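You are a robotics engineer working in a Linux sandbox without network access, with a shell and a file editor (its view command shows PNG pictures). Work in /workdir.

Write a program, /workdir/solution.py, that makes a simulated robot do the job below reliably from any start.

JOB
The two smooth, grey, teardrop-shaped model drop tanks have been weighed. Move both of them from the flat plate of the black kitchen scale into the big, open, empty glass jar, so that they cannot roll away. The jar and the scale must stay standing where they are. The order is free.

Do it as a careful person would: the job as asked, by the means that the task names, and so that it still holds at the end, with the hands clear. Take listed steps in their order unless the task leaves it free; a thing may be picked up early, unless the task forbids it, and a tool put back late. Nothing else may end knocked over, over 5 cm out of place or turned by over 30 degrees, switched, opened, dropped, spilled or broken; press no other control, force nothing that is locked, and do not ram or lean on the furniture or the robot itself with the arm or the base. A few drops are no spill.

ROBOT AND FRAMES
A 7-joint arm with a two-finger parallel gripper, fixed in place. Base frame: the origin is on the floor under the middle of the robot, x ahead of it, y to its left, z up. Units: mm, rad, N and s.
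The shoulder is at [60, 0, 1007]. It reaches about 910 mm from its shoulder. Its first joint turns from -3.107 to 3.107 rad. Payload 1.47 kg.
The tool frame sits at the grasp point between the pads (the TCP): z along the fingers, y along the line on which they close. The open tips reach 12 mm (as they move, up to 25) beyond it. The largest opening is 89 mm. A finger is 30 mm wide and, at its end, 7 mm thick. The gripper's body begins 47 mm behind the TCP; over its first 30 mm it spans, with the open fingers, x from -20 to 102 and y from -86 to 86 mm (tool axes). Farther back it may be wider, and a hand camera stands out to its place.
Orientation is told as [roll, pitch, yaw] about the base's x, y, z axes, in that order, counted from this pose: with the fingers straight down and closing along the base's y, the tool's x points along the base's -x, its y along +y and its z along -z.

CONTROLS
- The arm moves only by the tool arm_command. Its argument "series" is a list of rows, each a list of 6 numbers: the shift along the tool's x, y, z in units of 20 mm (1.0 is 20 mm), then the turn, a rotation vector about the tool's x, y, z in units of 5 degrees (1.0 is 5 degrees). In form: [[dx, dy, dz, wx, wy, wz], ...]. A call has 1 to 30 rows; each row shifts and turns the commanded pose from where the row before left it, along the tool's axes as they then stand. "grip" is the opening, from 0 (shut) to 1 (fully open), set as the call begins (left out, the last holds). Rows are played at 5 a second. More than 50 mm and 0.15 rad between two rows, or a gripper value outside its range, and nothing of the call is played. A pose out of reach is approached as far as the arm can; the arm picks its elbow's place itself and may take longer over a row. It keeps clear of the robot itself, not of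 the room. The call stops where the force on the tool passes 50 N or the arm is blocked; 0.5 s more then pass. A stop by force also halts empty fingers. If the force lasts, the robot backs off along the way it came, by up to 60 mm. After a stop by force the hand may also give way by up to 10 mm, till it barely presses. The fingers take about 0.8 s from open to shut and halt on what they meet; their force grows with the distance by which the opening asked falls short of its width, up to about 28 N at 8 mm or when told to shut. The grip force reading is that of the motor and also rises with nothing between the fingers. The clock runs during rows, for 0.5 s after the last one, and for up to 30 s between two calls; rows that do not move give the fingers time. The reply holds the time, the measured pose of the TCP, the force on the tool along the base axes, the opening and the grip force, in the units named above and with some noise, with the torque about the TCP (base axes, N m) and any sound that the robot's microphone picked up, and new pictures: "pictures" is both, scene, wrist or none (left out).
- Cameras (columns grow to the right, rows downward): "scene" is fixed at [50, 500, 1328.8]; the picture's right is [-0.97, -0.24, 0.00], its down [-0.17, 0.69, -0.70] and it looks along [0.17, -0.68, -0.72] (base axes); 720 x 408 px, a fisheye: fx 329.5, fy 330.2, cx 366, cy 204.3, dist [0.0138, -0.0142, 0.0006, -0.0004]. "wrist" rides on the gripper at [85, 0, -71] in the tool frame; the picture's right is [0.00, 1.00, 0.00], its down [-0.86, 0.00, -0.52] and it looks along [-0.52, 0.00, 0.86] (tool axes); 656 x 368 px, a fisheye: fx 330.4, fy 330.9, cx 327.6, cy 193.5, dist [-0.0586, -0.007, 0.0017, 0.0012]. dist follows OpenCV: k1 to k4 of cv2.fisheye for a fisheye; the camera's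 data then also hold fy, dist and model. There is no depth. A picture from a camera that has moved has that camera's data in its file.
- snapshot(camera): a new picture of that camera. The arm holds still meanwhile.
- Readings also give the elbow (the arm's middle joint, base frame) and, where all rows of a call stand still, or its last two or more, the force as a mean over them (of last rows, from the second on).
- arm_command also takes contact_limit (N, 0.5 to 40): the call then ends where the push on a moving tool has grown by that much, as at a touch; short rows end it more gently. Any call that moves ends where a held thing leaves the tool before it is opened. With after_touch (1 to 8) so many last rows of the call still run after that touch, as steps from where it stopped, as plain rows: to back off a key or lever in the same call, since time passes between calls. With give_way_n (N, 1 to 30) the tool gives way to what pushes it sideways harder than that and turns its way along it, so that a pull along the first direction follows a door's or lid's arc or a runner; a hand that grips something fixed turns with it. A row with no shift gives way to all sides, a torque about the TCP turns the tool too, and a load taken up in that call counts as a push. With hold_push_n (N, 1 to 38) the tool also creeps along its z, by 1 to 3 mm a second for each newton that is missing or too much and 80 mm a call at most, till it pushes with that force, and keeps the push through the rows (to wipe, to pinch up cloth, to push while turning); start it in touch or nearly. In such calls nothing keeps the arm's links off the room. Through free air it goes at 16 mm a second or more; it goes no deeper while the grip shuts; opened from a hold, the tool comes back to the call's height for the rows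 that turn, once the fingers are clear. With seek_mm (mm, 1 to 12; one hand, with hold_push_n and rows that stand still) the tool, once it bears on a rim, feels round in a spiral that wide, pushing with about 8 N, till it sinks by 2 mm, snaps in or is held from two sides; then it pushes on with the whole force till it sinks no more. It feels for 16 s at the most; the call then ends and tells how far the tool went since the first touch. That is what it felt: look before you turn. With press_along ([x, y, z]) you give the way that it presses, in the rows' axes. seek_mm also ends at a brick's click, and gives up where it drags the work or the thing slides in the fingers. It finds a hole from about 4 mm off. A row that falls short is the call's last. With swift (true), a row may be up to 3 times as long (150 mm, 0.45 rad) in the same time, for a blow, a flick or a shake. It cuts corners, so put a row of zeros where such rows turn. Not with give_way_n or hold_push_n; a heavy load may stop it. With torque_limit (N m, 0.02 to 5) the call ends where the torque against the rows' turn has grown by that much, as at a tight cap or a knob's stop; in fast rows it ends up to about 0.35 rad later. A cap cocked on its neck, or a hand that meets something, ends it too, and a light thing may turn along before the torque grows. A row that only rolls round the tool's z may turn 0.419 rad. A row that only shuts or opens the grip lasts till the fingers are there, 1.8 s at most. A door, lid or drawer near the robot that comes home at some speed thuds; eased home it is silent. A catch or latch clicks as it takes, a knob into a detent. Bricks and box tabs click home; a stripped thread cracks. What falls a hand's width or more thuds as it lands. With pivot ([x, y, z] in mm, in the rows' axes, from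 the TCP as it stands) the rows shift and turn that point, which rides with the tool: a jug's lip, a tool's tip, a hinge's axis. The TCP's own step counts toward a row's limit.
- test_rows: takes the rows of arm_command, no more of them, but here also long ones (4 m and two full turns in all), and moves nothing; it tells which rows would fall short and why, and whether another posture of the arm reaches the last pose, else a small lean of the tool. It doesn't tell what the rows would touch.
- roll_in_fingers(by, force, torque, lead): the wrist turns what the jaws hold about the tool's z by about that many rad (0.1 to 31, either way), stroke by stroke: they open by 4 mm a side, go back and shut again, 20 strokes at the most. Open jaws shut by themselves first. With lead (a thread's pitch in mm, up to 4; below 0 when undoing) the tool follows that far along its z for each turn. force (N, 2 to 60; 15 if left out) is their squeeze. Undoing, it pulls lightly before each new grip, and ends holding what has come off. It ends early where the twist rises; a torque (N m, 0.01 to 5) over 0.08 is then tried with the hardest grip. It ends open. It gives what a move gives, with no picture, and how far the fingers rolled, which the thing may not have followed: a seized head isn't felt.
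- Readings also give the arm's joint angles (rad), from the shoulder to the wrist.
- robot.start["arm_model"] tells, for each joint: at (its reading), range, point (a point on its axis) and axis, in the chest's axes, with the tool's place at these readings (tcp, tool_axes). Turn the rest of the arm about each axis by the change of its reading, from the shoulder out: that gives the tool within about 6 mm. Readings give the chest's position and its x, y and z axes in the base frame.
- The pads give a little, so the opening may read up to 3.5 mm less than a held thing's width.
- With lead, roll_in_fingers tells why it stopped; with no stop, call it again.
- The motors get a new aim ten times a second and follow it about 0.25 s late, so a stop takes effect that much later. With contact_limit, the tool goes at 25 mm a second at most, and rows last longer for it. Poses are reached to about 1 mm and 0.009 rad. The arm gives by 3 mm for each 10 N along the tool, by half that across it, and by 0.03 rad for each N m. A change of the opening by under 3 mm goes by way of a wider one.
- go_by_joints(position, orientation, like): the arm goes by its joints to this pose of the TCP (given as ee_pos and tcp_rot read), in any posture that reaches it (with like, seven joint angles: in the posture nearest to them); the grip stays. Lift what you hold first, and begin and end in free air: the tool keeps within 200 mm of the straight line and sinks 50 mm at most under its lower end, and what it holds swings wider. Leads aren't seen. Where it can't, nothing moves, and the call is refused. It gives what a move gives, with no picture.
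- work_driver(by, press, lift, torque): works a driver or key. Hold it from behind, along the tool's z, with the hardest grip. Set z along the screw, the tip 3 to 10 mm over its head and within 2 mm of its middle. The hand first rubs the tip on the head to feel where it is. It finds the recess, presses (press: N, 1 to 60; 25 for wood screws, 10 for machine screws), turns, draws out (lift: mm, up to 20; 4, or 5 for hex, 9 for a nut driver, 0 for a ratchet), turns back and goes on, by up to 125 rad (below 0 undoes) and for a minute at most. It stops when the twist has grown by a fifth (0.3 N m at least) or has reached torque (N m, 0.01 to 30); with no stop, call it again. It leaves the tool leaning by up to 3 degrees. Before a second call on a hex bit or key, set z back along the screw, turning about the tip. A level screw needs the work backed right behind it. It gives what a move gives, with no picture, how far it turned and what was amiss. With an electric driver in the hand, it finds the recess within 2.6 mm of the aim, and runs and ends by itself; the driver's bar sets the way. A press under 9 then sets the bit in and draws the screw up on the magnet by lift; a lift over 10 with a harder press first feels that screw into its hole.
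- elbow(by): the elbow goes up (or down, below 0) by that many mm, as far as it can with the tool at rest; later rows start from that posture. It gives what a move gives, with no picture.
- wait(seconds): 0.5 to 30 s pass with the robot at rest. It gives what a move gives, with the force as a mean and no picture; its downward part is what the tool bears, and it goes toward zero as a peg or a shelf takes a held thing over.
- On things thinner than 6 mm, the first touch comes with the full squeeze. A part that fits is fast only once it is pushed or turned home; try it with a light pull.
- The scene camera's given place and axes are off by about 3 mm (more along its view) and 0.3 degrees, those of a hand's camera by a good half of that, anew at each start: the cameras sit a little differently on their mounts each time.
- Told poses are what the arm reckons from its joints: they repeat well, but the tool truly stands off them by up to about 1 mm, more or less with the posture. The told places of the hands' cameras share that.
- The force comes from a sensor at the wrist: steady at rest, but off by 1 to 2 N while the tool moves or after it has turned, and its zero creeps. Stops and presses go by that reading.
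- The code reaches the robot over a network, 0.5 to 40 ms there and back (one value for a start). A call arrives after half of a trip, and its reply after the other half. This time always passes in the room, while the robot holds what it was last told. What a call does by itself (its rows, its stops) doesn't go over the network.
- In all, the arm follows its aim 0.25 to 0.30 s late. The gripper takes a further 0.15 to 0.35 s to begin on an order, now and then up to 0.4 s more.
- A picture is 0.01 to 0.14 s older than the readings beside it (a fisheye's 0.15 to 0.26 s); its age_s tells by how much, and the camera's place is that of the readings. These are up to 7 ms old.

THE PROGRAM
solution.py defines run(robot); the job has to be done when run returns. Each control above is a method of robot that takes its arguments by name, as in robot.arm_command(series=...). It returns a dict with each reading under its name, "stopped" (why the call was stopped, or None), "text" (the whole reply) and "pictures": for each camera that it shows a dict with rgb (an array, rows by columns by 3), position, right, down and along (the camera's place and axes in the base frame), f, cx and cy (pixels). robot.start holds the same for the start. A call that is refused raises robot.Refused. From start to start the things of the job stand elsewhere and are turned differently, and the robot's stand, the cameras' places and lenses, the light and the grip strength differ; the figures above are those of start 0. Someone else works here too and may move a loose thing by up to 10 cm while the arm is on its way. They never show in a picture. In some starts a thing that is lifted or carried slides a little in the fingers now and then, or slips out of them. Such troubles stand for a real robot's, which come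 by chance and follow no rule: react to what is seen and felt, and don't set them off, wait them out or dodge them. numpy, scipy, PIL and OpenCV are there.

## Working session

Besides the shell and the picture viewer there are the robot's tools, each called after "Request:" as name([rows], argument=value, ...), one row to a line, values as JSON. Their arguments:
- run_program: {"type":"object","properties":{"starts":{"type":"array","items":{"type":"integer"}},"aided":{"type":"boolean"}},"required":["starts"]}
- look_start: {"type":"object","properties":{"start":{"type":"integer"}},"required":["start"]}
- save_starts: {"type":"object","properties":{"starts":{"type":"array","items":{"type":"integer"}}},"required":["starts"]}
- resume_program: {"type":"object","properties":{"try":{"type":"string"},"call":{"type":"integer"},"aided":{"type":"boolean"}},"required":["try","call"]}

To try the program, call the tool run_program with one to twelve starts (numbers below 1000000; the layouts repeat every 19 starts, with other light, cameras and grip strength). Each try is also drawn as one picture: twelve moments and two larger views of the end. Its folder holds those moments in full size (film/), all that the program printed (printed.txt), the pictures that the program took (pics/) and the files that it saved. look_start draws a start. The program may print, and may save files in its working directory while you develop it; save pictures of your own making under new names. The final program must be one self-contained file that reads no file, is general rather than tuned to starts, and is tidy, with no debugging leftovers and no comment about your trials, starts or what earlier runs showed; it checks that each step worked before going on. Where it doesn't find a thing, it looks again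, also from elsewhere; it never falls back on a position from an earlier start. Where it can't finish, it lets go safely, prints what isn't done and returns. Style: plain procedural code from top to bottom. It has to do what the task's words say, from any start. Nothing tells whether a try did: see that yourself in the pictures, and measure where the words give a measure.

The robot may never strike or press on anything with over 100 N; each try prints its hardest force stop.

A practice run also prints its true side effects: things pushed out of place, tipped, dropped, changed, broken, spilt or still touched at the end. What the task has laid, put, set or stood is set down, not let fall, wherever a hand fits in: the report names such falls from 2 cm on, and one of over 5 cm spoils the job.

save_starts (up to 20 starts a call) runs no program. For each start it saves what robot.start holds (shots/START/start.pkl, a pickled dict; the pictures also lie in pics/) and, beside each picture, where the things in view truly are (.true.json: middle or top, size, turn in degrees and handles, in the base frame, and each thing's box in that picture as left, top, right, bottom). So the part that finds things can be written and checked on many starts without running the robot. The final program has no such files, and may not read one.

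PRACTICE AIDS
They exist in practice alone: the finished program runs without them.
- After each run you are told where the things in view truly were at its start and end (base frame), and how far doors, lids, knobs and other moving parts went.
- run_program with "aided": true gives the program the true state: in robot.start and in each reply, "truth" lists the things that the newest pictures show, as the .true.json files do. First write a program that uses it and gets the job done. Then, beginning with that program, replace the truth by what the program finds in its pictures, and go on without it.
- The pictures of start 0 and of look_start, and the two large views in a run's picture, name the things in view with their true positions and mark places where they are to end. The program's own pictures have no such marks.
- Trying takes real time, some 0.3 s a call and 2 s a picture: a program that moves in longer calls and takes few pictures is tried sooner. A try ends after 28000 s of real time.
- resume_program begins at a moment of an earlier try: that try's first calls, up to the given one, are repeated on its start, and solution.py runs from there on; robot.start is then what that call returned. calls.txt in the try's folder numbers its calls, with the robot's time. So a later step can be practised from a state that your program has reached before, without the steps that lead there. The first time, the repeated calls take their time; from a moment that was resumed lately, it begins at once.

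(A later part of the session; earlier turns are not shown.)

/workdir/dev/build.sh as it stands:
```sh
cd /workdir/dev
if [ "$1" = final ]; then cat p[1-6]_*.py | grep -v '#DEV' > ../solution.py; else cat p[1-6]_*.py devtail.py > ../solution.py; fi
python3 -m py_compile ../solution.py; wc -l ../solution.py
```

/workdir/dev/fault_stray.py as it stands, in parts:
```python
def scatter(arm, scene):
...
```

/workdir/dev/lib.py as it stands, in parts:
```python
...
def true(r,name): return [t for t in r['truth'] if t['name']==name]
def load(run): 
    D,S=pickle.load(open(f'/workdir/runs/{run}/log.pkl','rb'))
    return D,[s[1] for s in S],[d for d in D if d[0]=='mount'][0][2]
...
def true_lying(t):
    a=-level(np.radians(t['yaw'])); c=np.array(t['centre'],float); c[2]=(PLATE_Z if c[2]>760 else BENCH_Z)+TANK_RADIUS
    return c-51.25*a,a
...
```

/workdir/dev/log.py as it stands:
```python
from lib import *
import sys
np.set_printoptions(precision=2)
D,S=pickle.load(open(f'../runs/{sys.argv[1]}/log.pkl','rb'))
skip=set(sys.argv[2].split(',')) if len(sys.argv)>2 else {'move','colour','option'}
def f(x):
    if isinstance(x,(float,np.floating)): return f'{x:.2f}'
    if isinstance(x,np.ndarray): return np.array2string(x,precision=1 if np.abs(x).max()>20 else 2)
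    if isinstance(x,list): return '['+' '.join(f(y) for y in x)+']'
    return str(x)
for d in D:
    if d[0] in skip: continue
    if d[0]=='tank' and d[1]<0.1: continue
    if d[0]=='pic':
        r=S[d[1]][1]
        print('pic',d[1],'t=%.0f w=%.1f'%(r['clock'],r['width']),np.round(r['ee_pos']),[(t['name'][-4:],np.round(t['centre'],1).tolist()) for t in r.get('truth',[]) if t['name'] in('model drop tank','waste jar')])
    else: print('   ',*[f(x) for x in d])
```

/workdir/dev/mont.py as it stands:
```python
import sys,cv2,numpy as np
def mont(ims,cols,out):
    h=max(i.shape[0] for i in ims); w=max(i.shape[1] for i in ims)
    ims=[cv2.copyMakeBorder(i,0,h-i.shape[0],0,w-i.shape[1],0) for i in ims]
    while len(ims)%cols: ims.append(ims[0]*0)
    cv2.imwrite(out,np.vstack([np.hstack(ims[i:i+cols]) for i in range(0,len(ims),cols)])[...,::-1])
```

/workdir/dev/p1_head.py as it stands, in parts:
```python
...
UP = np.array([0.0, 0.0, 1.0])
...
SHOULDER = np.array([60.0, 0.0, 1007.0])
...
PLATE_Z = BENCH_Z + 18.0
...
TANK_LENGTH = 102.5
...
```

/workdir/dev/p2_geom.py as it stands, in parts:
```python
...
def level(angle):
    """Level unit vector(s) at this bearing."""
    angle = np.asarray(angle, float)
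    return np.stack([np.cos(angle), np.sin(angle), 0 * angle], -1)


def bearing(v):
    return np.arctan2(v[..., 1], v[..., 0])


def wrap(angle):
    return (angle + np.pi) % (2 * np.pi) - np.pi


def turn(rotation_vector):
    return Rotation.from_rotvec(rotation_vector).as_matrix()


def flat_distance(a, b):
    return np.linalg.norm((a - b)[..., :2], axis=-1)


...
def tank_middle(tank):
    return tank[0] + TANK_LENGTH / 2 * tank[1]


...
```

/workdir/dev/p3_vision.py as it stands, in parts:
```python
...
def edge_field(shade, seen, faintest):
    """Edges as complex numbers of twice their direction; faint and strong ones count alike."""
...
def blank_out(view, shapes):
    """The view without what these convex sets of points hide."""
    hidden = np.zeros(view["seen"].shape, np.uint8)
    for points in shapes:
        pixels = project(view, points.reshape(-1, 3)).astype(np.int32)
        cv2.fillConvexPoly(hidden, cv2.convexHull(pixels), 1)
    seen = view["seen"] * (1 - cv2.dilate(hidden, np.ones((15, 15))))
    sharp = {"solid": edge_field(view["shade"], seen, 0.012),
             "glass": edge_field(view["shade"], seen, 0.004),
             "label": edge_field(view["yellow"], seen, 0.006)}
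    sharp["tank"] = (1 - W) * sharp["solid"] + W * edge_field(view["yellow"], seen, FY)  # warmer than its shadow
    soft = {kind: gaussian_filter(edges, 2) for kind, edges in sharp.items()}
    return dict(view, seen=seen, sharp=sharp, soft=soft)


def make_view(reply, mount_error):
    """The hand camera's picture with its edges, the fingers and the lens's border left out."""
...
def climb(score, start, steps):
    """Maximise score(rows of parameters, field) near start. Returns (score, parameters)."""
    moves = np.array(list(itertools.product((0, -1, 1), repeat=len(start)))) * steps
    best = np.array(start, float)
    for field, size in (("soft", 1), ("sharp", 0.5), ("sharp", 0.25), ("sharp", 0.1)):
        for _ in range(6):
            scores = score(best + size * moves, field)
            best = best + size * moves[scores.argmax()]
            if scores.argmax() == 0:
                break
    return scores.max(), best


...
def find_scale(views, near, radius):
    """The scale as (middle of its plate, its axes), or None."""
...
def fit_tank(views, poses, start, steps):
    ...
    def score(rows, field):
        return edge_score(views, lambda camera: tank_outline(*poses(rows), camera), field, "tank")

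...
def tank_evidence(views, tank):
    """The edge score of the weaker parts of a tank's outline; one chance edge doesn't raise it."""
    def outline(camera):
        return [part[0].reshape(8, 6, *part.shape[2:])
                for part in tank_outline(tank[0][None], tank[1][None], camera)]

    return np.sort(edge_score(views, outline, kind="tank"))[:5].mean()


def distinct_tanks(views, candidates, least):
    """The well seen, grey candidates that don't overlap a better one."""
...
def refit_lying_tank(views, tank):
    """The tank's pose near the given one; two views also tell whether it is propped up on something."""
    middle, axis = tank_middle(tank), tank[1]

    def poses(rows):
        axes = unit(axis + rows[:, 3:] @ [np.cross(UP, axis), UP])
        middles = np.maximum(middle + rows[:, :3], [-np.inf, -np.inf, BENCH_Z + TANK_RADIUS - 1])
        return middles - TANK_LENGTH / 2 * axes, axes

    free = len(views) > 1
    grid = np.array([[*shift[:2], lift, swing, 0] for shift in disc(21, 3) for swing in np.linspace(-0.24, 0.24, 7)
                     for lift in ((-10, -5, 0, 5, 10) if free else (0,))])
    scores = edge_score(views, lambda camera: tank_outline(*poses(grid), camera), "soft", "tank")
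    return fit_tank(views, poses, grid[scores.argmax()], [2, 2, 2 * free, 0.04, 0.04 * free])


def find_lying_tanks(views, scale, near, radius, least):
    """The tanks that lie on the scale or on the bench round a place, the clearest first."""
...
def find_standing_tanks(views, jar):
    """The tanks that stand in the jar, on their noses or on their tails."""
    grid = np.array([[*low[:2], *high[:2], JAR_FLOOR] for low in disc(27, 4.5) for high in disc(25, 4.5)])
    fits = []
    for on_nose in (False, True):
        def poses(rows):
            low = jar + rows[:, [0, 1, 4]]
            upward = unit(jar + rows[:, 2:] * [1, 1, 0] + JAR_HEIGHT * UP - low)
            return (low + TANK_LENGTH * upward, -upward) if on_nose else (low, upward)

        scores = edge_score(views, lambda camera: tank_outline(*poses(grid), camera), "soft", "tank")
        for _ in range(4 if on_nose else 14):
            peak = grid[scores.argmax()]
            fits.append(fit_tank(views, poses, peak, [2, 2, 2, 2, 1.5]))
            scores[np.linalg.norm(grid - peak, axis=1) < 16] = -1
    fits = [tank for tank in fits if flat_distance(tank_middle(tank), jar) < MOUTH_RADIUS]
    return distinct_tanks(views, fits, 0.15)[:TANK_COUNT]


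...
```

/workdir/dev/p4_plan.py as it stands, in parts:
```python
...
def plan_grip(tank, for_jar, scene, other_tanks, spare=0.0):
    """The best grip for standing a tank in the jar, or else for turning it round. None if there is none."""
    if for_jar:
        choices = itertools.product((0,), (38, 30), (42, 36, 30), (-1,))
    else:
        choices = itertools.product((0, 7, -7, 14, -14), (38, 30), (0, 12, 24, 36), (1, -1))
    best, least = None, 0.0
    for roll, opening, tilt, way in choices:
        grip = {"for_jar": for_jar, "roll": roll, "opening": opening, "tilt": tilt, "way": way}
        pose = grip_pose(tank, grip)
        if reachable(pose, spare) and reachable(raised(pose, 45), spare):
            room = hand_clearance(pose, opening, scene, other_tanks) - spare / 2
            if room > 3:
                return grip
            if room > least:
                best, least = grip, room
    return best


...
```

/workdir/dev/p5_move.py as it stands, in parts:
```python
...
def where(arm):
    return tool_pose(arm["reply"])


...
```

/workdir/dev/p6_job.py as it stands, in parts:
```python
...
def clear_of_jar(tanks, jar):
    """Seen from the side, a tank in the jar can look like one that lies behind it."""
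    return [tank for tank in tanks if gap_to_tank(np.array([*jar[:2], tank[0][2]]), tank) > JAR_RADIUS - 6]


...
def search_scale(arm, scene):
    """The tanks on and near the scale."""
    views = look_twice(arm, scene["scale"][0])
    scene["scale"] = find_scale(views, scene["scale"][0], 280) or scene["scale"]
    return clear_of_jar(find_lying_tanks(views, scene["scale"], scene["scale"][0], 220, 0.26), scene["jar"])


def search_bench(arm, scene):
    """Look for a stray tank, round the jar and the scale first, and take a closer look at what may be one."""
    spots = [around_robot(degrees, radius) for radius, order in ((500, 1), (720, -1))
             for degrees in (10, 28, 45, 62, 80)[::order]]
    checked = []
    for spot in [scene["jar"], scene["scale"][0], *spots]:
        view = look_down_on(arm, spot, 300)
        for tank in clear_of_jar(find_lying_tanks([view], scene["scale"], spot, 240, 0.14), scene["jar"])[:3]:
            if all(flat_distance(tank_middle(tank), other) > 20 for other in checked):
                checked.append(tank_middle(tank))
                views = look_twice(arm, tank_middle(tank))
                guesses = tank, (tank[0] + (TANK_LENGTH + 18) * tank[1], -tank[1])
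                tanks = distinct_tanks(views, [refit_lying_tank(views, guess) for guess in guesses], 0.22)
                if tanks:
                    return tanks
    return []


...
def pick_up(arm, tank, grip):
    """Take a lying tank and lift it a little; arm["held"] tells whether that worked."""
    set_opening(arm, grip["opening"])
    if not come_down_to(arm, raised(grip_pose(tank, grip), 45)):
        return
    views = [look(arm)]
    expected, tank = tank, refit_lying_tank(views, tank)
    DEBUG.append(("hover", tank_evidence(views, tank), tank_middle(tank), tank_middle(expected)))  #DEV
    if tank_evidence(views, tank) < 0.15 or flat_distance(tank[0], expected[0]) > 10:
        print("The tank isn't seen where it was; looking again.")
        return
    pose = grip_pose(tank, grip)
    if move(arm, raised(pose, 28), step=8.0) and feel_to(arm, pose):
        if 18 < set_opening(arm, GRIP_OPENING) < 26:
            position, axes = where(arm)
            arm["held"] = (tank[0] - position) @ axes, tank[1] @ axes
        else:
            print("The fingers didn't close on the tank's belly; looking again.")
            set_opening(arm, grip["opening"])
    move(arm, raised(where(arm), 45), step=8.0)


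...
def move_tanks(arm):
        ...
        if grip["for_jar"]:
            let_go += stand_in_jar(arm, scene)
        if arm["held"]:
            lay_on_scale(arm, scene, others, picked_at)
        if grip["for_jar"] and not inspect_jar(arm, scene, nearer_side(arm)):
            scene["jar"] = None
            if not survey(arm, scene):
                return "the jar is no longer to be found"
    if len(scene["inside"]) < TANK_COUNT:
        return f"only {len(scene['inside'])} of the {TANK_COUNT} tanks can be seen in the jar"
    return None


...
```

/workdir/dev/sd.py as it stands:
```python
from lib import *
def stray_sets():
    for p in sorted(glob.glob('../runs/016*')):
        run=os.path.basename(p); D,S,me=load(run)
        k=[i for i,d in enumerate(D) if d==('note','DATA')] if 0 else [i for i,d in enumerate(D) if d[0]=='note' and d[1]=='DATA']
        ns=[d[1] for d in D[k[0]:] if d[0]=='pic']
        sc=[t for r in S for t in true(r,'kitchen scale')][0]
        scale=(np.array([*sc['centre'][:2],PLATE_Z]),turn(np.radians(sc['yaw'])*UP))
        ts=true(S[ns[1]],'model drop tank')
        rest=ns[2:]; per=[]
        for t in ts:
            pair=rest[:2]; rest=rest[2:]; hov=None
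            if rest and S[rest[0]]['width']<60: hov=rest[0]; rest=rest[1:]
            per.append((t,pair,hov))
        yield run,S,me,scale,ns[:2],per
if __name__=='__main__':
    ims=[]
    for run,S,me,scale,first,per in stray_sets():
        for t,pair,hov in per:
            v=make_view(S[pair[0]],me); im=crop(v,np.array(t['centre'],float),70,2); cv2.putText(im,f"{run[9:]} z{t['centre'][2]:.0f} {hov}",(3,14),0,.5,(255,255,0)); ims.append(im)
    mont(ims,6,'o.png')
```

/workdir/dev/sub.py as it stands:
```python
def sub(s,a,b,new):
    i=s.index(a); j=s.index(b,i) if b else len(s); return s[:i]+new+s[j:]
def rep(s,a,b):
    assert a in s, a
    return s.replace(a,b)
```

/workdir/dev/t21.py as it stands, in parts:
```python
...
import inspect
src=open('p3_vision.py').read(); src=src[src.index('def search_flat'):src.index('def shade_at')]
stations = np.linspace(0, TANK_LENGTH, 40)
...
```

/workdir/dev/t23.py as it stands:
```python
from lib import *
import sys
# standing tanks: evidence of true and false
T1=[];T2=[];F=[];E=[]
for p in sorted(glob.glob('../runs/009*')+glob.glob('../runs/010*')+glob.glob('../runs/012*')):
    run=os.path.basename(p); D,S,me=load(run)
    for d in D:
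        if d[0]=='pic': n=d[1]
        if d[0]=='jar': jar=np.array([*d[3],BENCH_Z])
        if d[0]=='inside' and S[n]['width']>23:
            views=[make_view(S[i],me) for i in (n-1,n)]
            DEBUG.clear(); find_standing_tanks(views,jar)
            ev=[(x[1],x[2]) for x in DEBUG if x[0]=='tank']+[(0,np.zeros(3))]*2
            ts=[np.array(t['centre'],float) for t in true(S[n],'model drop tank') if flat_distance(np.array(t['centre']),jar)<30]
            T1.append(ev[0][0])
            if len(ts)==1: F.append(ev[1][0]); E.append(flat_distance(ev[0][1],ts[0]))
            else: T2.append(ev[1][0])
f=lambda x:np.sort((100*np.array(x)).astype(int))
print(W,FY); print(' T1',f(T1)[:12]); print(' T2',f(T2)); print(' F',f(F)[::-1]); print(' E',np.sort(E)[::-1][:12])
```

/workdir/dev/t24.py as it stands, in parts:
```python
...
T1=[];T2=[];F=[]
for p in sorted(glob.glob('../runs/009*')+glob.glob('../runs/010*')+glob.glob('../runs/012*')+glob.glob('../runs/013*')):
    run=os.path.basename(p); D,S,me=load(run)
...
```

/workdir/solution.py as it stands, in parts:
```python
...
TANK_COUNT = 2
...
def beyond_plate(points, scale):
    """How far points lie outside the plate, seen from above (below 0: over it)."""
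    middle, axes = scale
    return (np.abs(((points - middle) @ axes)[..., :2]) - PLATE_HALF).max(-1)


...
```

```bash
cd /workdir/dev; python3 - <<'E'
from sub import *
s=open('p3_vision.py').read()
s=rep(s,'(1 - W) * sharp["solid"] + W * edge_field(view["yellow"], seen, FY)  # warmer than its shadow','0.55 * sharp["solid"] + 0.45 * edge_field(view["yellow"], seen, 0.002)  # warmer than shadows')
s=rep(s,'distinct_tanks(views, fits, 0.15)','distinct_tanks(views, fits, 0.125)')
open('p3_vision.py','w').write(s)
E
cat > t25.py <<'E'
from sd import *
for run,S,me,scale,first,per in stray_sets():
    o=''
    singles=[(v,find_lying_tanks([v],scale,scale[0],240,0.1)) for v in [make_view(S[n],me) for n in first]]
    cs=[np.array(t['centre'],float) for t,_,_ in per]
    for t,pair,hov in per:
        c=np.array(t['centre'],float); views=[make_view(S[n],me) for n in pair]; best=None
        for v,ks in singles:
            m=[k for k in ks if flat_distance(tank_middle(k),c)<26]
            o+=' s%.0f'%(100*tank_evidence([v],m[0]) if m else 0)
            if m: best=m[0]
        if best:
            tank=best; guesses = tank, (tank[0] + (TANK_LENGTH + 18) * tank[1], -tank[1])
            k=distinct_tanks(views,[refit_lying_tank(views,g) for g in guesses],0.05)[0]
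            o+=' pair %.0f %s'%(100*tank_evidence(views,k),np.round(tank_middle(k)-c))
            if hov:
                hv=[make_view(S[hov],me)]; k2=refit_lying_tank(hv,k); o+=' hov %.0f %s'%(100*tank_evidence(hv,k2),np.round(k2[0]-k[0])[:2])
        o+='  ||'
    o+=' F '+str([int(100*tank_evidence([v],k)) for v,ks in singles for k in ks if min(flat_distance(tank_middle(k),c) for c in cs)>26])
    print(run[-3:],o)
E
cat > t26.py <<'E'
from lib import *
import sys
T=[];F=[];E=[];H=[];HE=[];SE=[]
for p in sorted(sum([glob.glob('../runs/%s*'%a) for a in sys.argv[1:]],[])):
    run=os.path.basename(p); D,S,me=load(run)
    sc=[t for r in S for t in true(r,'kitchen scale')][0]
    s=find_scale([make_view(r,me) for r in S[:3]],SHOULDER+570*level(np.radians(45)),420)
    views=[make_view(r,me) for r in S[3:5]]
    s2=find_scale(views,s[0],280)
    SE+=[flat_distance(x[0],np.array(sc['centre']))+abs(np.degrees(wrap(bearing(x[1][:,0])-np.radians(sc['yaw'])))) for x in (s,s2)]
    ks=find_lying_tanks(views,s2,s2[0],220,0.05); ev=[tank_evidence(views,k) for k in ks]+[0]
    T+=ev[:2]; F.append(ev[2])
    for k in ks[:2]: E.append(min(flat_distance(k[0],true_lying(t)[0]) for t in true(S[4],'model drop tank')))
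    for d in D:
        if d[0]=='pic': n=d[1]
        if d[0]=='hover':
            t=true_lying(min(true(S[n],'model drop tank'),key=lambda t:flat_distance(np.array(t['centre']),d[2])))
            hv=[make_view(S[n],me)]; k=refit_lying_tank(hv,t); H.append(tank_evidence(hv,k)); HE.append(flat_distance(tank_middle(k),tank_middle(t)))
f=lambda x:np.sort((100*np.array(x)).astype(int))
print(' T',f(T)[:12]); print(' F',f(F)[::-1][:12]); print(' E',np.sort(E)[::-1][:12]); print(' H',f(H)[:12]); print(' HE',np.sort(HE)[::-1][:12]); print(' SE',np.sort(SE)[::-1][:12])
E
(python3 t25.py; python3 t26.py 009) > a.txt 2>&1 & python3 t26.py 010 012 > b.txt 2>&1; wait; cat a.txt b.txt
```

```text
201  s28 s35 pair 36 [-2.  0. -2.] hov 38 [ 2. -2.]  || s35 s30 pair 33 [-3. -0. -2.] hov 29 [1. 1.]  || F [11]
202  s37 s27 pair 32 [-1. -2. -1.]  || s34 s40 pair 33 [-4. -0. -1.] hov 13 [0. 1.]  || F [11]
203  s31 s13 pair 33 [ 1. -1. -1.] hov 24 [-0. -1.]  || s16 s38 pair 43 [2. 0. 1.]  || F [10]
204  s32 s29 pair 43 [-2.  1. -0.] hov 44 [ 0. -0.]  || s38 s51 pair 46 [-0.  1. -2.]  || F [12, 13]
205  s28 s34 pair 32 [-2. -0. -2.] hov 29 [0. 1.]  || s41 s45 pair 33 [-1.  1. -2.]  || F [10]
206  s34 s0 pair 42 [ 0. -3.  0.] hov 51 [ 1. -0.]  || s25 s31 pair 37 [-0. -2.  1.] hov 49 [0. 0.]  || F [11, 10, 11]
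207  s42 s41 pair 48 [-2. -2. -3.]  || s32 s26 pair 37 [ 0. -0. -2.]  || F [10, 11]
208  s32 s30 pair 37 [-1. -0.  1.] hov 38 [-0. -1.]  || s47 s41 pair 40 [-2.  1. -2.] hov 21 [-1.  0.]  || F [11, 10]
209  s42 s36 pair 37 [-0. -2.  1.] hov 46 [-0.  0.]  || s34 s32 pair 32 [-1. -1. -2.] hov 44 [-1. -1.]  || F [12]
210  s24 s41 pair 49 [-3.  2. -1.] hov 31 [0. 0.]  || s37 s36 pair 33 [-1. -1.  1.] hov 38 [-2.  0.]  || F []
211  s37 s43 pair 40 [ 0. -2. -0.]  || s26 s24 pair 37 [ 3. -1. -0.] hov 33 [-1. -0.]  || F [13, 10, 10]
212  s25 s28 pair 33 [-1.  3. -1.] hov 33 [-0. -1.]  || s27 s31 pair 31 [-1. -0. -0.]  || F [12, 12, 11]
 T [34 39 40 44 45 46 46 48 51 51]
 F [12 11 11 10  9]
 E [2.2 1.8 1.5 1.5 1.3 1.3 0.8 0.5 0.5 0.4]
 H [26 30 30 31 35 37 41 43 45 45 46 46]
 HE [2.8 1.8 1.6 1.5 1.4 1.4 1.4 1.3 1.3 1.2 1.1 1. ]
 SE [3.4 2.9 2.5 2.4 2.3 1.8 1.7 1.7 1.7 1. ]
 T [24 28 30 32 33 34 34 35 36 36 37 37]
 F [13 12 12 11 11 11 11 11 10 10 10 10]
 E [5.7 3.9 3.9 3.8 3.4 3.3 3.1 2.7 2.5 2.3 2.2 2.1]
 H [21 21 23 25 26 26 26 26 26 28 28 29]
 HE [3.8 3.7 2.8 2.7 2.6 2.5 2.4 2.2 2.1 2.1 2.  1.8]
 SE [4.8 4.4 3.4 3.3 3.2 3.1 3.1 3.1 3.  2.9 2.8 2.6]
```

```bash
cd /workdir/dev; cat > t27.py <<'E'
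from sd import *
import sys
def opts(v):
    so=v['sharp']['solid']; y=edge_field(v['yellow'],v['seen'],0.002)
    z=so+y
    big=np.where(np.abs(so)>np.abs(y),so,y)
    st=edge_field(v['shade'],v['seen'],0.03)
    return {'solid':so,'mix':.55*so+.45*y,'sat':z/np.maximum(1,np.abs(z)),'max':big,'fill':so+(1-cv2.dilate(np.abs(so),np.ones((5,5))))*y,'fill2':.6*so+.4*st+.5*(1-cv2.dilate(np.abs(st),np.ones((5,5))))*y}
def variants(views):
    O=[opts(v) for v in views]
    for name in O[0]:
        yield name,[dict(v,sharp={'tank':o[name]},soft={'tank':gaussian_filter(o[name],2)}) for v,o in zip(views,O)]
import collections
R=collections.defaultdict(lambda:collections.defaultdict(list))
import lib
_sf=lib.search_flat; cache={}
def sf(views,middle,*a):
    k=(id(views[0]['rgb']),tuple(middle))
    if k not in cache: cache[k]=_sf(views,middle,*a)
    return cache[k]
lib.search_flat=sf
def do(views,scale,ts):
    cache.clear()
    for name,vs in variants(views):
        ks=find_lying_tanks(vs,scale,scale[0],220,0.05); ev=[tank_evidence(vs,k) for k in ks]; used=set()
        for t in ts:
            c=np.array(t['centre'],float)
            m=[i for i,k in enumerate(ks) if flat_distance(tank_middle(k),c)<25]; used|=set(m)
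            R[name]['T'].append(100*ev[m[0]] if m else 0)
            if m: R[name]['E'].append(10*flat_distance(tank_middle(ks[m[0]]),c))
        R[name]['F'].append(100*max([0]+[e for i,e in enumerate(ev) if i not in used]))
def hov(r,me,t):
    for name,vs in variants([make_view(r,me)]):
        k=refit_lying_tank(vs,true_lying(t)); R[name]['H'].append(100*tank_evidence(vs,k)); R[name]['HE'].append(10*flat_distance(tank_middle(k),np.array(t['centre'])))
if sys.argv[1]=='s':
    for run,S,me,scale,first,per in stray_sets():
        do([make_view(S[n],me) for n in first],scale,[p[0] for p in per])
        for t,_,h in per:
            if h and t['centre'][2]<755: hov(S[h],me,t)
else:
    for p in sorted(glob.glob('../runs/010*')+glob.glob('../runs/012*')):
        D,S,me=load(os.path.basename(p)); sc=[t for r in S for t in true(r,'kitchen scale')][0]
        do([make_view(r,me) for r in S[3:5]],(np.array([*sc['centre'][:2],PLATE_Z]),turn(np.radians(sc['yaw'])*UP)),true(S[4],'model drop tank'))
        hov(S[5],me,min(true(S[5],'model drop tank'),key=lambda t:flat_distance(np.array(t['centre']),np.array(S[5]['ee_pos']))))
for name in R:
    print(name,*['%s%s'%(k,np.sort(np.array(x).astype(int))[::1 if k in 'TH' else -1][:6]) for k,x in R[name].items()])
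E
python3 t27.py s > a.txt 2>&1 & python3 t27.py p > b.txt 2>&1; wait; cat a.txt; echo; cat b.txt
```

```text
solid T[ 0 13 15 16 17 18] E[138  85  60  57  41  35] F[11 10 10 10 10 10] H[13 14 18 20 22 24] HE[28 25 23 22 21 19]
mix T[24 24 24 26 27 29] E[59 57 41 38 37 33] F[14 12 11 10  9  9] H[16 19 20 26 33 33] HE[33 26 21 20 20 19]
sat T[29 43 49 51 53 54] E[183  60  39  38  35  33] F[25 24 22 22 21 20] H[32 39 40 49 59 61] HE[33 25 22 22 22 20]
max T[25 34 42 44 47 47] E[181  61  43  41  38  37] F[22 20 20 20 18 18] H[30 32 43 45 47 50] HE[25 22 22 21 20 19]
fill T[20 30 32 32 32 33] E[154  68  59  51  40  39] F[14 14 13 13 12 12] H[18 20 26 32 39 40] HE[29 28 22 22 20 19]
fill2 T[26 26 27 28 28 31] E[68 55 51 40 35 34] F[14 12 11 11 11 11] H[16 18 24 25 32 36] HE[29 26 22 22 19 19]

solid T[37 39 42 46 48 48] E[39 30 30 27 25 25] F[11 11 11 11 11 11] H[29 30 32 34 37 39] HE[32 30 26 24 24 18]
mix T[24 30 30 32 33 33] E[45 40 36 34 31 27] F[13 12 12 12 12 12] H[21 21 25 26 26 26] HE[36 27 24 22 21 21]
sat T[48 53 53 59 61 63] E[45 33 26 24 21 21] F[25 25 24 24 22 21] H[39 40 43 45 45 45] HE[33 28 27 26 24 23]
max T[41 44 44 44 50 55] E[39 33 30 26 25 23] F[22 21 20 20 20 20] H[32 37 37 38 39 42] HE[32 26 26 26 24 22]
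fill T[39 41 43 48 49 50] E[39 34 32 26 24 22] F[17 17 17 17 17 17] H[30 32 34 35 38 41] HE[32 27 25 24 24 16]
fill2 T[37 40 42 47 49 49] E[39 34 30 26 24 21] F[14 13 13 12 12 12] H[30 31 34 35 37 40] HE[32 26 25 24 24 18]
```

```bash
cd /workdir/dev; python3 - <<'E'
from sub import *
s=open('t27.py').read()
s=sub(s,"    return {'solid'",'def variants','''    f=lambda a,w:(lambda b:b+w*(1-cv2.dilate(np.abs(b),np.ones((5,5))))*y)(edge_field(v['shade'],v['seen'],a))
    return {'18.6':f(.018,.6),'20.5':f(.02,.5),'25.5':f(.025,.5)}
''')
open('t27.py','w').write(s)
s=open('p3_vision.py').read()
s=sub(s,'    sharp = {"solid"','    soft = ','''    solid = edge_field(view["shade"], seen, W)
    dim = 1 - cv2.dilate(np.abs(solid), np.ones((5, 5)))  # there a tank's hue sets it off from its shadow
    sharp = {"solid": solid + FY * dim * edge_field(view["yellow"], seen, 0.002),
             "glass": edge_field(view["shade"], seen, 0.004),
             "label": edge_field(view["yellow"], seen, 0.006)}
''')
s=s.replace(', field, "tank")',', field)').replace(', kind="tank")',')').replace('"soft", "tank")','"soft")')
open('p3_vision.py','w').write(s)
E
(python3 t27.py s; P=0.018,0.6,0 python3 t23.py) > a.txt 2>&1 & (python3 t27.py p;  P=0.025,0.5,0 python3 t23.py) > b.txt 2>&1; wait; cat a.txt; echo; cat b.txt
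```

```text
Traceback (most recent call last):
  File "/workdir/dev/t27.py", line 38, in <module>
    do([make_view(S[n],me) for n in first],scale,[p[0] for p in per])
    ~~^^^^^^^^^^^^^^^^^^^^^^^^^^^^^^^^^^^^^^^^^^^^^^^^^^^^^^^^^^^^^^^
  File "/workdir/dev/t27.py", line 26, in do
    ks=find_lying_tanks(vs,scale,scale[0],220,0.05); ev=[tank_evidence(vs,k) for k in ks]; used=set()
  File "<string>", line 289, in find_lying_tanks
  File "<string>", line 216, in fit_tank
  File "<string>", line 78, in climb
  File "<string>", line 214, in score
  File "<string>", line 66, in edge_score
KeyError: 'solid'
0.018 0.6
 T1 [17 18 20 21 23 23 24 24 25 25 26 26]
 T2 [12 13 16 16 17 18 18 18 19 20 21 22 23 23 24 24 24 25 26 26 26 27 28 28 32 34 43]
 F [20 20 18 16 14 12 12 12 11 11 10 10 10 10 10 10 10  9  9  8  8  8  8  7]
 E [5.4 4.7 3.2 3.  2.8 2.8 2.7 2.7 2.7 2.6 2.5 2.5]

Traceback (most recent call last):
  File "/workdir/dev/t27.py", line 44, in <module>
    do([make_view(r,me) for r in S[3:5]],(np.array([*sc['centre'][:2],PLATE_Z]),turn(np.radians(sc['yaw'])*UP)),true(S[4],'model drop tank'))
    ~~^^^^^^^^^^^^^^^^^^^^^^^^^^^^^^^^^^^^^^^^^^^^^^^^^^^^^^^^^^^^^^^^^^^^^^^^^^^^^^^^^^^^^^^^^^^^^^^^^^^^^^^^^^^^^^^^^^^^^^^^^^^^^^^^^^^^^^^
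  File "/workdir/dev/t27.py", line 26, in do
    ks=find_lying_tanks(vs,scale,scale[0],220,0.05); ev=[tank_evidence(vs,k) for k in ks]; used=set()
  File "<string>", line 289, in find_lying_tanks
  File "<string>", line 216, in fit_tank
  File "<string>", line 78, in climb
  File "<string>", line 214, in score
  File "<string>", line 66, in edge_score
KeyError: 'solid'
0.025 0.5
 T1 [16 16 17 18 21 21 22 22 22 22 22 23]
 T2 [10 12 14 15 15 15 17 17 19 20 21 22 22 22 23 23 23 23 23 24 24 25 26 27 31 32 41]
 F [19 18 17 13 13 12 12 12 11 10 10 10  9  9  9  8  8  8  8  8  7  7  5  3]
 E [5.4 4.7 3.2 3.  2.9 2.8 2.8 2.7 2.7 2.7 2.6 2.5]
```

```bash
cd /workdir/dev; sed -i "s/{'tank':/{'solid':/g" t27.py; python3 t27.py s > a.txt 2>&1 & python3 t27.py p > b.txt 2>&1; wait; cat a.txt; echo; cat b.txt
```

```text
18.6 T[26 26 26 27 28 31] E[68 56 51 42 40 35] F[12 12 11 11 11 11] H[15 17 20 24 32 34] HE[29 28 22 22 19 18]
20.5 T[24 24 24 25 26 29] E[68 55 51 40 35 34] F[11 11 11 11 10 10] H[14 16 19 22 30 32] HE[29 26 22 22 19 18]
25.5 T[24 24 25 25 26 28] E[68 55 51 40 35 34] F[11 11 10 10 10  9] H[14 16 18 22 29 31] HE[29 26 22 22 19 18]

18.6 T[38 40 42 47 49 49] E[39 34 30 26 24 21] F[14 14 14 13 13 12] H[30 31 33 34 37 40] HE[32 26 25 24 24 16]
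20.5 T[37 40 42 46 49 49] E[39 34 30 26 24 21] F[13 13 13 11 11 11] H[30 31 34 34 37 40] HE[32 26 25 24 24 18]
25.5 T[37 40 42 46 48 49] E[39 34 30 26 25 24] F[13 12 12 11 11 11] H[30 31 34 34 37 39] HE[32 26 25 24 24 18]
```

```bash
cd /workdir/dev; python3 - <<'E'
from sub import *
s=open('p3_vision.py').read()
s=rep(s,'seen, W)','seen, 0.018)'); s=rep(s,'FY * dim','0.6 * dim'); s=rep(s,'fits, 0.125)','fits, 0.15)')
open('p3_vision.py','w').write(s)
s=open('p4_plan.py').read()
s=rep(s,'''    if for_jar:
        choices''','''    if for_jar and abs(tank[1][2]) > 0.15:
        return None
    if for_jar:
        choices''')
open('p4_plan.py','w').write(s)
s=open('p6_job.py').read()
s=sub(s,'    scene["scale"] = find_scale(views, scene["scale"][0], 280)','def search_bench','''    scale = scene["scale"] = find_scale(views, scene["scale"][0], 280) or scene["scale"]
    tanks = clear_of_jar(find_lying_tanks(views, scale, scale[0], 220, 0.22), scene["jar"])
    return [tank if beyond_plate(tank_middle(tank), scale) < -10 else refit_lying_tank(views, tank) for tank in tanks]


''')
s=rep(s,'spot, 240, 0.14)','spot, 240, 0.15)')
s=rep(s,'tank_evidence(views, tank) < 0.15','tank_evidence(views, tank) < 0.13')
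s=sub(s,'''    if len(scene["inside"]) < TANK_COUNT:
        return f"only''','def run','''    if let_go < TANK_COUNT:
        return f"only {let_go} of the {TANK_COUNT} tanks could be set into the jar"
    if len(scene["inside"]) < TANK_COUNT:
        return f"only {len(scene['inside'])} of the {TANK_COUNT} tanks can be seen in the jar"
    return None


''')
open('p6_job.py','w').write(s)
E
cat > fault_recover.py <<'E'

_survey, ONCE = survey, []
def survey(arm, scene):
    ok = _survey(arm, scene)
    if not ONCE:
        ONCE.append(1)
        scatter(arm, scene)
    return ok
E
sh build.sh; cat fault_stray.py fault_recover.py >> ../solution.py
```

```text
1067 ../solution.py
```

Request:
run_program(starts=[201,204,206,208,210,211], aided=true)

```text
start 201: the program ran to its end; ended at 218 s after 105 calls; force stops 0; side effects: none; picture: runs/017_start201/film.png
truly, at the start (base frame, mm): model drop tank middle [625.0, 384.0, 769.0], turned 23.0 degrees; waste jar middle [337.0, 436.0, 786.0], turned 155.0 degrees; model drop tank middle [622.0, 227.0, 769.0], turned 16.0 degrees
truly, at the end (base frame, mm): model drop tank middle [345.0, 422.0, 793.0], turned -67.0 degrees; waste jar middle [338.0, 435.0, 786.0], turned 154.0 degrees; model drop tank middle [335.0, 441.0, 792.0], turned -67.0 degrees; kitchen scale tare button middle [593.0, 205.0, 759.0], slid to -0.0 (shut 0.0, open 2.0); kitchen scale middle [615.0, 304.0, 749.0], turned -45.0 degrees; art brush middle [650.0, 467.0, 745.0], turned -37.0 degrees; left model wing middle [850.0, 257.0, 747.0], turned -45.0 degrees; sponge middle [813.0, 502.0, 756.0]; spare mixing cup middle [601.0, 658.0, 759.0], turned 35.0 degrees; spare mixing cup middle [537.0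, 658.0, 759.0], turned -5.0 degrees
truly, parts that move: airbrush trigger slides from 0 (shut) to 4 (open) mm: -0 at the start, -0 to -0 on the way, -0 at the end; kitchen scale tare button slides from 0 (shut) to 2 (open) mm: -0 at the start, -0 to -0 on the way, -0 at the end; shaker switch turns from -14 (shut) to 14 (open) degrees: -14 at the start, -14 to -14 on the way, -14 at the end
INJECTED strays
Both tanks stand in the jar.

start 204: the program ran to its end; ended at 261 s after 125 calls; force stops 0; side effects: none; picture: runs/017_start204/film.png
truly, at the start (base frame, mm): model drop tank middle [528.0, 428.0, 769.0], turned 96.0 degrees; waste jar middle [281.0, 672.0, 786.0], turned -148.0 degrees; model drop tank middle [580.0, 368.0, 769.0], turned 45.0 degrees; kitchen scale tare button middle [523.0, 275.0, 759.0], slid to -0.0 (shut 0.0, open 2.0); kitchen scale middle [544.0, 375.0, 749.0], turned -45.0 degrees; art brush middle [580.0, 537.0, 745.0], turned -37.0 degrees
truly, at the end (base frame, mm): model drop tank middle [294.0, 666.0, 795.0], turned 66.0 degrees; waste jar middle [281.0, 671.0, 786.0], turned -148.0 degrees; model drop tank middle [274.0, 675.0, 793.0], turned -16.0 degrees; kitchen scale tare button middle [523.0, 275.0, 759.0], slid to -0.0 (shut 0.0, open 2.0); kitchen scale middle [544.0, 375.0, 749.0], turned -45.0 degrees; art brush middle [580.0, 537.0, 745.0], turned -37.0 degrees; left model wing middle [780.0, 327.0, 747.0], turned -45.0 degrees; sponge middle [742.0, 573.0, 756.0]; spare mixing cup middle [530.0, 728.0, 759.0], turned 35.0 degrees
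truly, parts that move: kitchen scale tare button slides from 0 (shut) to 2 (open) mm: -0 at the start, -0 to -0 on the way, -0 at the end; airbrush trigger slides from 0 (shut) to 4 (open) mm: -0 at the start, -0 to -0 on the way, -0 at the end; pressure knob turns from 0 (shut) to 240 (open) degrees: 120 at the start, 120 to 120 on the way, 120 at the end; shaker switch turns from -14 (shut) to 14 (open) degrees: -14 at the start, -14 to -14 on the way, -14 at the end
INJECTED strays
Both tanks stand in the jar.

start 206: the program ran to its end; ended at 462 s after 252 calls; force stops 0; side effects: none; picture: runs/017_start206/film.png
truly, at the start (base frame, mm): model drop tank middle [541.0, 367.0, 769.0], turned 158.0 degrees; waste jar middle [381.0, 535.0, 786.0], turned -52.0 degrees; model drop tank middle [481.0, 297.0, 769.0], turned 131.0 degrees; kitchen scale middle [544.0, 304.0, 749.0], turned -45.0 degrees; kitchen scale tare button middle [522.0, 205.0, 759.0], slid to -0.0 (shut 0.0, open 2.0); art brush middle [580.0, 467.0, 745.0], turned -37.0 degrees
truly, at the end (base frame, mm): model drop tank middle [434.0, 390.0, 751.0], turned -131.0 degrees; waste jar middle [381.0, 535.0, 786.0], turned -52.0 degrees; model drop tank middle [448.0, 377.0, 750.0], turned -149.0 degrees; kitchen scale middle [544.0, 304.0, 749.0], turned -45.0 degrees; art brush middle [580.0, 467.0, 745.0], turned -37.0 degrees; kitchen scale tare button middle [522.0, 205.0, 759.0], slid to -0.0 (shut 0.0, open 2.0); spare mixing cup middle [466.0, 658.0, 759.0], turned -5.0 degrees; spare mixing cup middle [530.0, 658.0, 759.0], turned 35.0 degrees; paint stirrer middle [361.0, 650.0, 742.0], turned -47.0 degrees; paint stirrer middle [379.0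, 682.0, 742.0], turned -41.0 degrees; sponge middle [742.0, 502.0, 756.0]; spare mixing cup middle [488.0, 729.0, 759.0], turned -45.0 degrees; waste jar lid middle [689.0, 640.0, 746.0], turned -45.0 degrees; left model wing middle [779.0, 257.0, 747.0], turned -45.0 degrees
truly, parts that move: kitchen scale tare button slides from 0 (shut) to 2 (open) mm: -0 at the start, -0 to -0 on the way, -0 at the end; airbrush trigger slides from 0 (shut) to 4 (open) mm: -0 at the start, -0 to -0 on the way, -0 at the end
INJECTED strays
Not done: only 0 of the 2 tanks could be set into the jar.

start 208: the program ran to its end; ended at 310 s after 147 calls; force stops 0; side effects: none; picture: runs/017_start208/film.png
truly, at the start (base frame, mm): model drop tank middle [633.0, 372.0, 769.0], turned -112.0 degrees; waste jar middle [300.0, 488.0, 786.0], turned -143.0 degrees; model drop tank middle [662.0, 267.0, 769.0], turned 54.0 degrees
truly, at the end (base frame, mm): model drop tank middle [313.0, 495.0, 795.0], turned -35.0 degrees; waste jar middle [300.0, 488.0, 786.0], turned -143.0 degrees; model drop tank middle [294.0, 492.0, 792.0], turned -15.0 degrees; kitchen scale tare button middle [593.0, 205.0, 759.0], slid to -0.0 (shut 0.0, open 2.0); kitchen scale middle [615.0, 304.0, 749.0], turned -45.0 degrees; art brush middle [651.0, 467.0, 745.0], turned -37.0 degrees; left model wing middle [850.0, 257.0, 747.0], turned -45.0 degrees; sponge middle [813.0, 502.0, 756.0]; spare mixing cup middle [601.0, 658.0, 759.0], turned 35.0 degrees; spare mixing cup middle [537.0, 658.0, 759.0], turned -5.0 degrees
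truly, parts that move: airbrush trigger slides from 0 (shut) to 4 (open) mm: -0 at the start, -0 to -0 on the way, -0 at the end; kitchen scale tare button slides from 0 (shut) to 2 (open) mm: -0 at the start, -0 to -0 on the way, -0 at the end; shaker switch turns from -14 (shut) to 14 (open) degrees: -14 at the start, -14 to -14 on the way, -14 at the end
INJECTED strays
Both tanks stand in the jar.

start 210: the program ran to its end; ended at 241 s after 119 calls; force stops 0; side effects: none; picture: runs/017_start210/film.png
truly, at the start (base frame, mm): model drop tank middle [529.0, 379.0, 769.0], turned -118.0 degrees; waste jar middle [452.0, 509.0, 786.0], turned 149.0 degrees; model drop tank middle [587.0, 284.0, 769.0], turned -61.0 degrees
truly, at the end (base frame, mm): model drop tank middle [447.0, 504.0, 793.0], turned 26.0 degrees; waste jar middle [453.0, 509.0, 786.0], turned 149.0 degrees; model drop tank middle [567.0, 495.0, 749.0], turned 177.0 degrees; kitchen scale tare button middle [558.0, 240.0, 759.0], slid to -0.0 (shut 0.0, open 2.0); kitchen scale middle [580.0, 340.0, 749.0], turned -45.0 degrees; art brush middle [615.0, 502.0, 745.0], turned -37.0 degrees; left model wing middle [815.0, 292.0, 747.0], turned -45.0 degrees; sponge middle [778.0, 538.0, 756.0]; spare mixing cup middle [565.0, 693.0, 759.0], turned 35.0 degrees
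truly, parts that move: kitchen scale tare button slides from 0 (shut) to 2 (open) mm: -0 at the start, -0 to -0 on the way, -0 at the end; shaker switch turns from -14 (shut) to 14 (open) degrees: -14 at the start, -14 to -14 on the way, -14 at the end
INJECTED strays
The tank isn't seen where it was; looking again.
The tank isn't seen where it was; looking again.
Not done: a tank lies where the hand can't take it safely.

start 211: the program ran to its end; ended at 242 s after 123 calls; force stops 0; side effects: none; picture: runs/017_start211/film.png
truly, at the start (base frame, mm): model drop tank middle [551.0, 414.0, 769.0], turned -157.0 degrees; waste jar middle [364.0, 545.0, 786.0], turned 137.0 degrees; model drop tank middle [554.0, 310.0, 769.0], turned 28.0 degrees
truly, at the end (base frame, mm): model drop tank middle [353.0, 551.0, 795.0], turned -87.0 degrees; waste jar middle [364.0, 545.0, 786.0], turned 137.0 degrees; model drop tank middle [370.0, 548.0, 793.0], turned -171.0 degrees; kitchen scale tare button middle [522.0, 275.0, 759.0], slid to -0.0 (shut 0.0, open 2.0); kitchen scale middle [544.0, 375.0, 749.0], turned -45.0 degrees; art brush middle [580.0, 538.0, 745.0], turned -37.0 degrees; left model wing middle [779.0, 327.0, 747.0], turned -45.0 degrees; sponge middle [742.0, 573.0, 756.0]; spare mixing cup middle [530.0, 729.0, 759.0], turned 35.0 degrees
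truly, parts that move: kitchen scale tare button slides from 0 (shut) to 2 (open) mm: -0 at the start, -0 to -0 on the way, -0 at the end; airbrush trigger slides from 0 (shut) to 4 (open) mm: -0 at the start, -0 to -0 on the way, -0 at the end; shaker switch turns from -14 (shut) to 14 (open) degrees: -14 at the start, -14 to -14 on the way, -14 at the end
INJECTED strays
Both tanks stand in the jar.
```

```bash
cd /workdir/dev; python3 log.py 017_start206 move,colour,option,jar,held,heldat | awk '!($1=="tank" && $2<0.2)' | cut -c1-200 | sed -n '20,60p'; echo; python3 log.py 017_start210 move,colour,option,jar,held,heldat | awk '!($1=="tank" && $2<0.2)' | cut -c1-200 | sed -n '20,80p'
```

```text
    grip [433.5 389.3 749.7] {'for_jar': False, 'roll': 0, 'opening': 38, 'tilt': 0, 'way': 1}
pic 11 t=107 w=38.1 [442. 402. 811.] [('tank', [435.0, 390.0, 751.0]), (' jar', [381.0, 535.0, 786.0]), ('tank', [447.0, 375.0, 750.0])]
    hover 0.39 [434.  389.6 749.7] [433.5 389.3 749.7]
    STOP 110.00 stopped in row 5: the force on the tool changed by as much as was asked; the commanded pose now lies on the ro 17.53 [0.51 0.55 0.33 1.88 -0.26 0.75 0.08]
pic 12 t=118 w=88.8 [492. 322. 931.] [('tank', [435.0, 390.0, 751.0]), (' jar', [381.0, 535.0, 786.0]), ('tank', [447.0, 375.0, 750.0])]
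pic 13 t=120 w=88.8 [537. 250. 931.] [('tank', [435.0, 390.0, 751.0]), (' jar', [381.0, 535.0, 786.0]), ('tank', [447.0, 375.0, 750.0])]
    tank 0.42 [432.8 388.8 749.7]
    grip [432.8 389.5 748.7] {'for_jar': False, 'roll': 0, 'opening': 38, 'tilt': 0, 'way': 1}
pic 14 t=130 w=37.6 [441. 401. 810.] [('tank', [435.0, 390.0, 751.0]), (' jar', [381.0, 535.0, 786.0]), ('tank', [447.0, 375.0, 750.0])]
    hover 0.40 [433.8 389.2 748.7] [432.8 389.5 748.7]
    STOP 133.10 stopped in row 5: the force on the tool changed by as much as was asked; the commanded pose now lies on the ro 18.52 [0.51 0.55 0.33 1.88 -0.25 0.75 0.08]
pic 15 t=141 w=88.8 [490. 322. 931.] [('tank', [435.0, 390.0, 751.0]), (' jar', [381.0, 535.0, 786.0]), ('tank', [447.0, 375.0, 750.0])]
pic 16 t=143 w=88.8 [536. 252. 931.] [('tank', [435.0, 390.0, 751.0]), (' jar', [381.0, 535.0, 786.0]), ('tank', [447.0, 375.0, 750.0])]
    tank 0.44 [432.7 388.6 749.7]
    grip [432.9 388.6 749.9] {'for_jar': False, 'roll': 0, 'opening': 38, 'tilt': 0, 'way': 1}
pic 17 t=153 w=38.1 [441. 400. 811.] [('tank', [435.0, 390.0, 751.0]), (' jar', [381.0, 535.0, 786.0]), ('tank', [447.0, 375.0, 750.0])]
    hover 0.44 [433.9 389.6 749.9] [432.9 388.6 749.9]
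    STOP 156.40 stopped in row 6: the force on the tool changed by as much as was asked; the commanded pose now lies on the ro 17.33 [0.52 0.55 0.32 1.88 -0.26 0.75 0.09]
pic 18 t=165 w=88.8 [488. 320. 931.] [('tank', [434.0, 390.0, 751.0]), (' jar', [381.0, 535.0, 786.0]), ('tank', [447.0, 376.0, 750.0])]
pic 19 t=167 w=88.8 [534. 249. 931.] [('tank', [434.0, 390.0, 751.0]), (' jar', [381.0, 535.0, 786.0]), ('tank', [447.0, 376.0, 750.0])]
    tank 0.43 [432.9 389.5 749.7]
    grip [432.9 389.5 749.7] {'for_jar': False, 'roll': 0, 'opening': 38, 'tilt': 0, 'way': 1}
pic 20 t=177 w=38.1 [442. 400. 810.] [('tank', [434.0, 390.0, 751.0]), (' jar', [381.0, 535.0, 786.0]), ('tank', [447.0, 376.0, 750.0])]
    hover 0.42 [433.9 390.  749.7] [432.9 389.5 749.7]
    STOP 179.90 stopped in row 5: the force on the tool changed by as much as was asked; the commanded pose now lies on the ro 17.31 [0.52 0.56 0.32 1.87 -0.26 0.75 0.10]
pic 21 t=188 w=88.8 [488. 320. 931.] [('tank', [434.0, 390.0, 751.0]), (' jar', [381.0, 535.0, 786.0]), ('tank', [447.0, 376.0, 750.0])]
pic 22 t=190 w=88.8 [534. 248. 931.] [('tank', [434.0, 390.0, 751.0]), (' jar', [381.0, 535.0, 786.0]), ('tank', [447.0, 376.0, 750.0])]
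    tank 0.43 [432.6 389.1 749.7]
    grip [432.6 389.1 749.7] {'for_jar': False, 'roll': 0, 'opening': 38, 'tilt': 0, 'way': 1}
pic 23 t=201 w=37.6 [441. 402. 810.] [('tank', [434.0, 390.0, 751.0]), (' jar', [381.0, 535.0, 786.0]), ('tank', [447.0, 376.0, 750.0])]
    hover 0.41 [433.6 390.1 749.7] [432.6 389.1 749.7]
    STOP 203.30 stopped in row 5: the force on the tool changed by as much as was asked; the commanded pose now lies on the ro 17.72 [0.51 0.55 0.33 1.88 -0.25 0.74 0.10]
pic 24 t=211 w=88.8 [489. 320. 930.] [('tank', [434.0, 390.0, 751.0]), (' jar', [381.0, 535.0, 786.0]), ('tank', [447.0, 376.0, 750.0])]
pic 25 t=214 w=88.8 [534. 248. 931.] [('tank', [434.0, 390.0, 751.0]), (' jar', [381.0, 535.0, 786.0]), ('tank', [447.0, 376.0, 750.0])]
    tank 0.41 [433.5 389.9 749.7]
    grip [433.3 390.4 748.7] {'for_jar': False, 'roll': 0, 'opening': 38, 'tilt': 0, 'way': 1}
pic 26 t=224 w=37.6 [442. 402. 810.] [('tank', [434.0, 390.0, 751.0]), (' jar', [381.0, 535.0, 786.0]), ('tank', [447.0, 376.0, 750.0])]
    hover 0.35 [433.3 388.7 748.7] [433.3 390.4 748.7]
    STOP 226.80 stopped in row 5: the force on the tool changed by as much as was asked; the commanded pose now lies on the ro 18.70 [0.51 0.55 0.32 1.89 -0.25 0.74 0.10]
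pic 27 t=235 w=88.8 [489. 319. 931.] [('tank', [434.0, 390.0, 751.0]), (' jar', [381.0, 535.0, 786.0]), ('tank', [447.0, 376.0, 750.0])]
pic 28 t=237 w=88.8 [534. 248. 931.] [('tank', [434.0, 390.0, 751.0]), (' jar', [381.0, 535.0, 786.0]), ('tank', [447.0, 376.0, 750.0])]

    tank 0.37 [565.  493.4 749.7]
    tank 0.28 [689.7 306.2 749.7]
    grip [694.5 303.4 748.7] {'for_jar': False, 'roll': 0, 'opening': 38, 'tilt': 12, 'way': 1}
pic 11 t=111 w=38.5 [708. 295. 810.] [('tank', [694.0, 303.0, 760.0]), (' jar', [452.0, 509.0, 786.0]), ('tank', [567.0, 495.0, 749.0])]
    hover 0.26 [679.6 311.1 748.7] [694.5 303.4 748.7]
pic 12 t=118 w=88.9 [525. 352. 931.] [('tank', [694.0, 303.0, 760.0]), (' jar', [452.0, 509.0, 786.0]), ('tank', [567.0, 495.0, 749.0])]
pic 13 t=120 w=88.9 [571. 283. 931.] [('tank', [694.0, 303.0, 760.0]), (' jar', [452.0, 509.0, 786.0]), ('tank', [567.0, 495.0, 749.0])]
    tank 0.38 [567.3 493.7 749.7]
    tank 0.29 [691.3 305.3 749.7]
    grip [694.6 303.3 748.7] {'for_jar': False, 'roll': 0, 'opening': 38, 'tilt': 12, 'way': 1}
pic 14 t=131 w=38.1 [710. 295. 812.] [('tank', [694.0, 303.0, 760.0]), (' jar', [452.0, 509.0, 786.0]), ('tank', [567.0, 495.0, 749.0])]
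    hover 0.25 [680.6 310.3 748.7] [694.6 303.3 748.7]
pic 15 t=139 w=88.9 [524. 353. 932.] [('tank', [694.0, 303.0, 760.0]), (' jar', [452.0, 509.0, 786.0]), ('tank', [567.0, 495.0, 749.0])]
pic 16 t=141 w=88.9 [570. 283. 930.] [('tank', [694.0, 303.0, 760.0]), (' jar', [452.0, 509.0, 786.0]), ('tank', [567.0, 495.0, 749.0])]
    tank 0.38 [566.5 493.4 749.7]
    tank 0.28 [689.2 306.2 749.7]
    grip [691.2 304.2 756.9] {'for_jar': False, 'roll': 0, 'opening': 38, 'tilt': 12, 'way': 1}
pic 17 t=152 w=38.5 [705. 298. 819.] [('tank', [694.0, 303.0, 760.0]), (' jar', [452.0, 509.0, 786.0]), ('tank', [567.0, 495.0, 749.0])]
    hover 0.31 [689.7 305.2 756.9] [691.2 304.2 756.9]
pic 18 t=182 w=88.9 [527. 357. 932.] [('tank', [576.0, 352.0, 769.0]), (' jar', [452.0, 509.0, 786.0]), ('tank', [567.0, 495.0, 749.0])]
pic 19 t=184 w=88.9 [574. 285. 931.] [('tank', [576.0, 352.0, 769.0]), (' jar', [452.0, 509.0, 786.0]), ('tank', [567.0, 495.0, 749.0])]
    tank 0.70 [575.  352.3 767.7]
    tank 0.37 [564.3 493.5 749.7]
    grip [575.  352.3 767.7] {'for_jar': True, 'roll': 0, 'opening': 38, 'tilt': 42, 'way': -1}
pic 20 t=195 w=38.5 [576. 331. 833.] [('tank', [576.0, 352.0, 769.0]), (' jar', [452.0, 509.0, 786.0]), ('tank', [567.0, 495.0, 749.0])]
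    hover 0.68 [575.8 351.  767.7] [575.  352.3 767.7]
pic 21 t=211 w=20.3 [453. 514. 912.] [('tank', [467.0, 503.0, 888.0]), (' jar', [452.0, 509.0, 786.0]), ('tank', [567.0, 495.0, 749.0])]
pic 22 t=214 w=20.3 [452. 512. 879.] [('tank', [466.0, 502.0, 856.0]), (' jar', [452.0, 509.0, 786.0]), ('tank', [567.0, 495.0, 749.0])]
pic 23 t=218 w=20.3 [448. 511. 851.] [('tank', [463.0, 500.0, 827.0]), (' jar', [453.0, 509.0, 786.0]), ('tank', [567.0, 495.0, 749.0])]
pic 24 t=220 w=25.2 [448. 511. 851.] [('tank', [461.0, 501.0, 795.0]), (' jar', [453.0, 509.0, 786.0]), ('tank', [567.0, 495.0, 749.0])]
pic 25 t=226 w=25.2 [403. 444. 964.] [('tank', [447.0, 504.0, 793.0]), (' jar', [453.0, 509.0, 786.0]), ('tank', [567.0, 495.0, 749.0])]
pic 26 t=229 w=25.2 [428. 578. 964.] [('tank', [447.0, 504.0, 793.0]), (' jar', [453.0, 509.0, 786.0]), ('tank', [567.0, 495.0, 749.0])]
    tank 0.42 [449.5 503.2 793.2]
    inside [[449.5 503.2 793.2]]
pic 27 t=239 w=88.5 [523. 355. 931.] [('tank', [447.0, 504.0, 793.0]), (' jar', [453.0, 509.0, 786.0]), ('tank', [567.0, 495.0, 749.0])]
pic 28 t=241 w=88.5 [570. 283. 931.] [('tank', [447.0, 504.0, 793.0]), (' jar', [453.0, 509.0, 786.0]), ('tank', [567.0, 495.0, 749.0])]
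    tank 0.38 [565.4 493.5 749.7]
```

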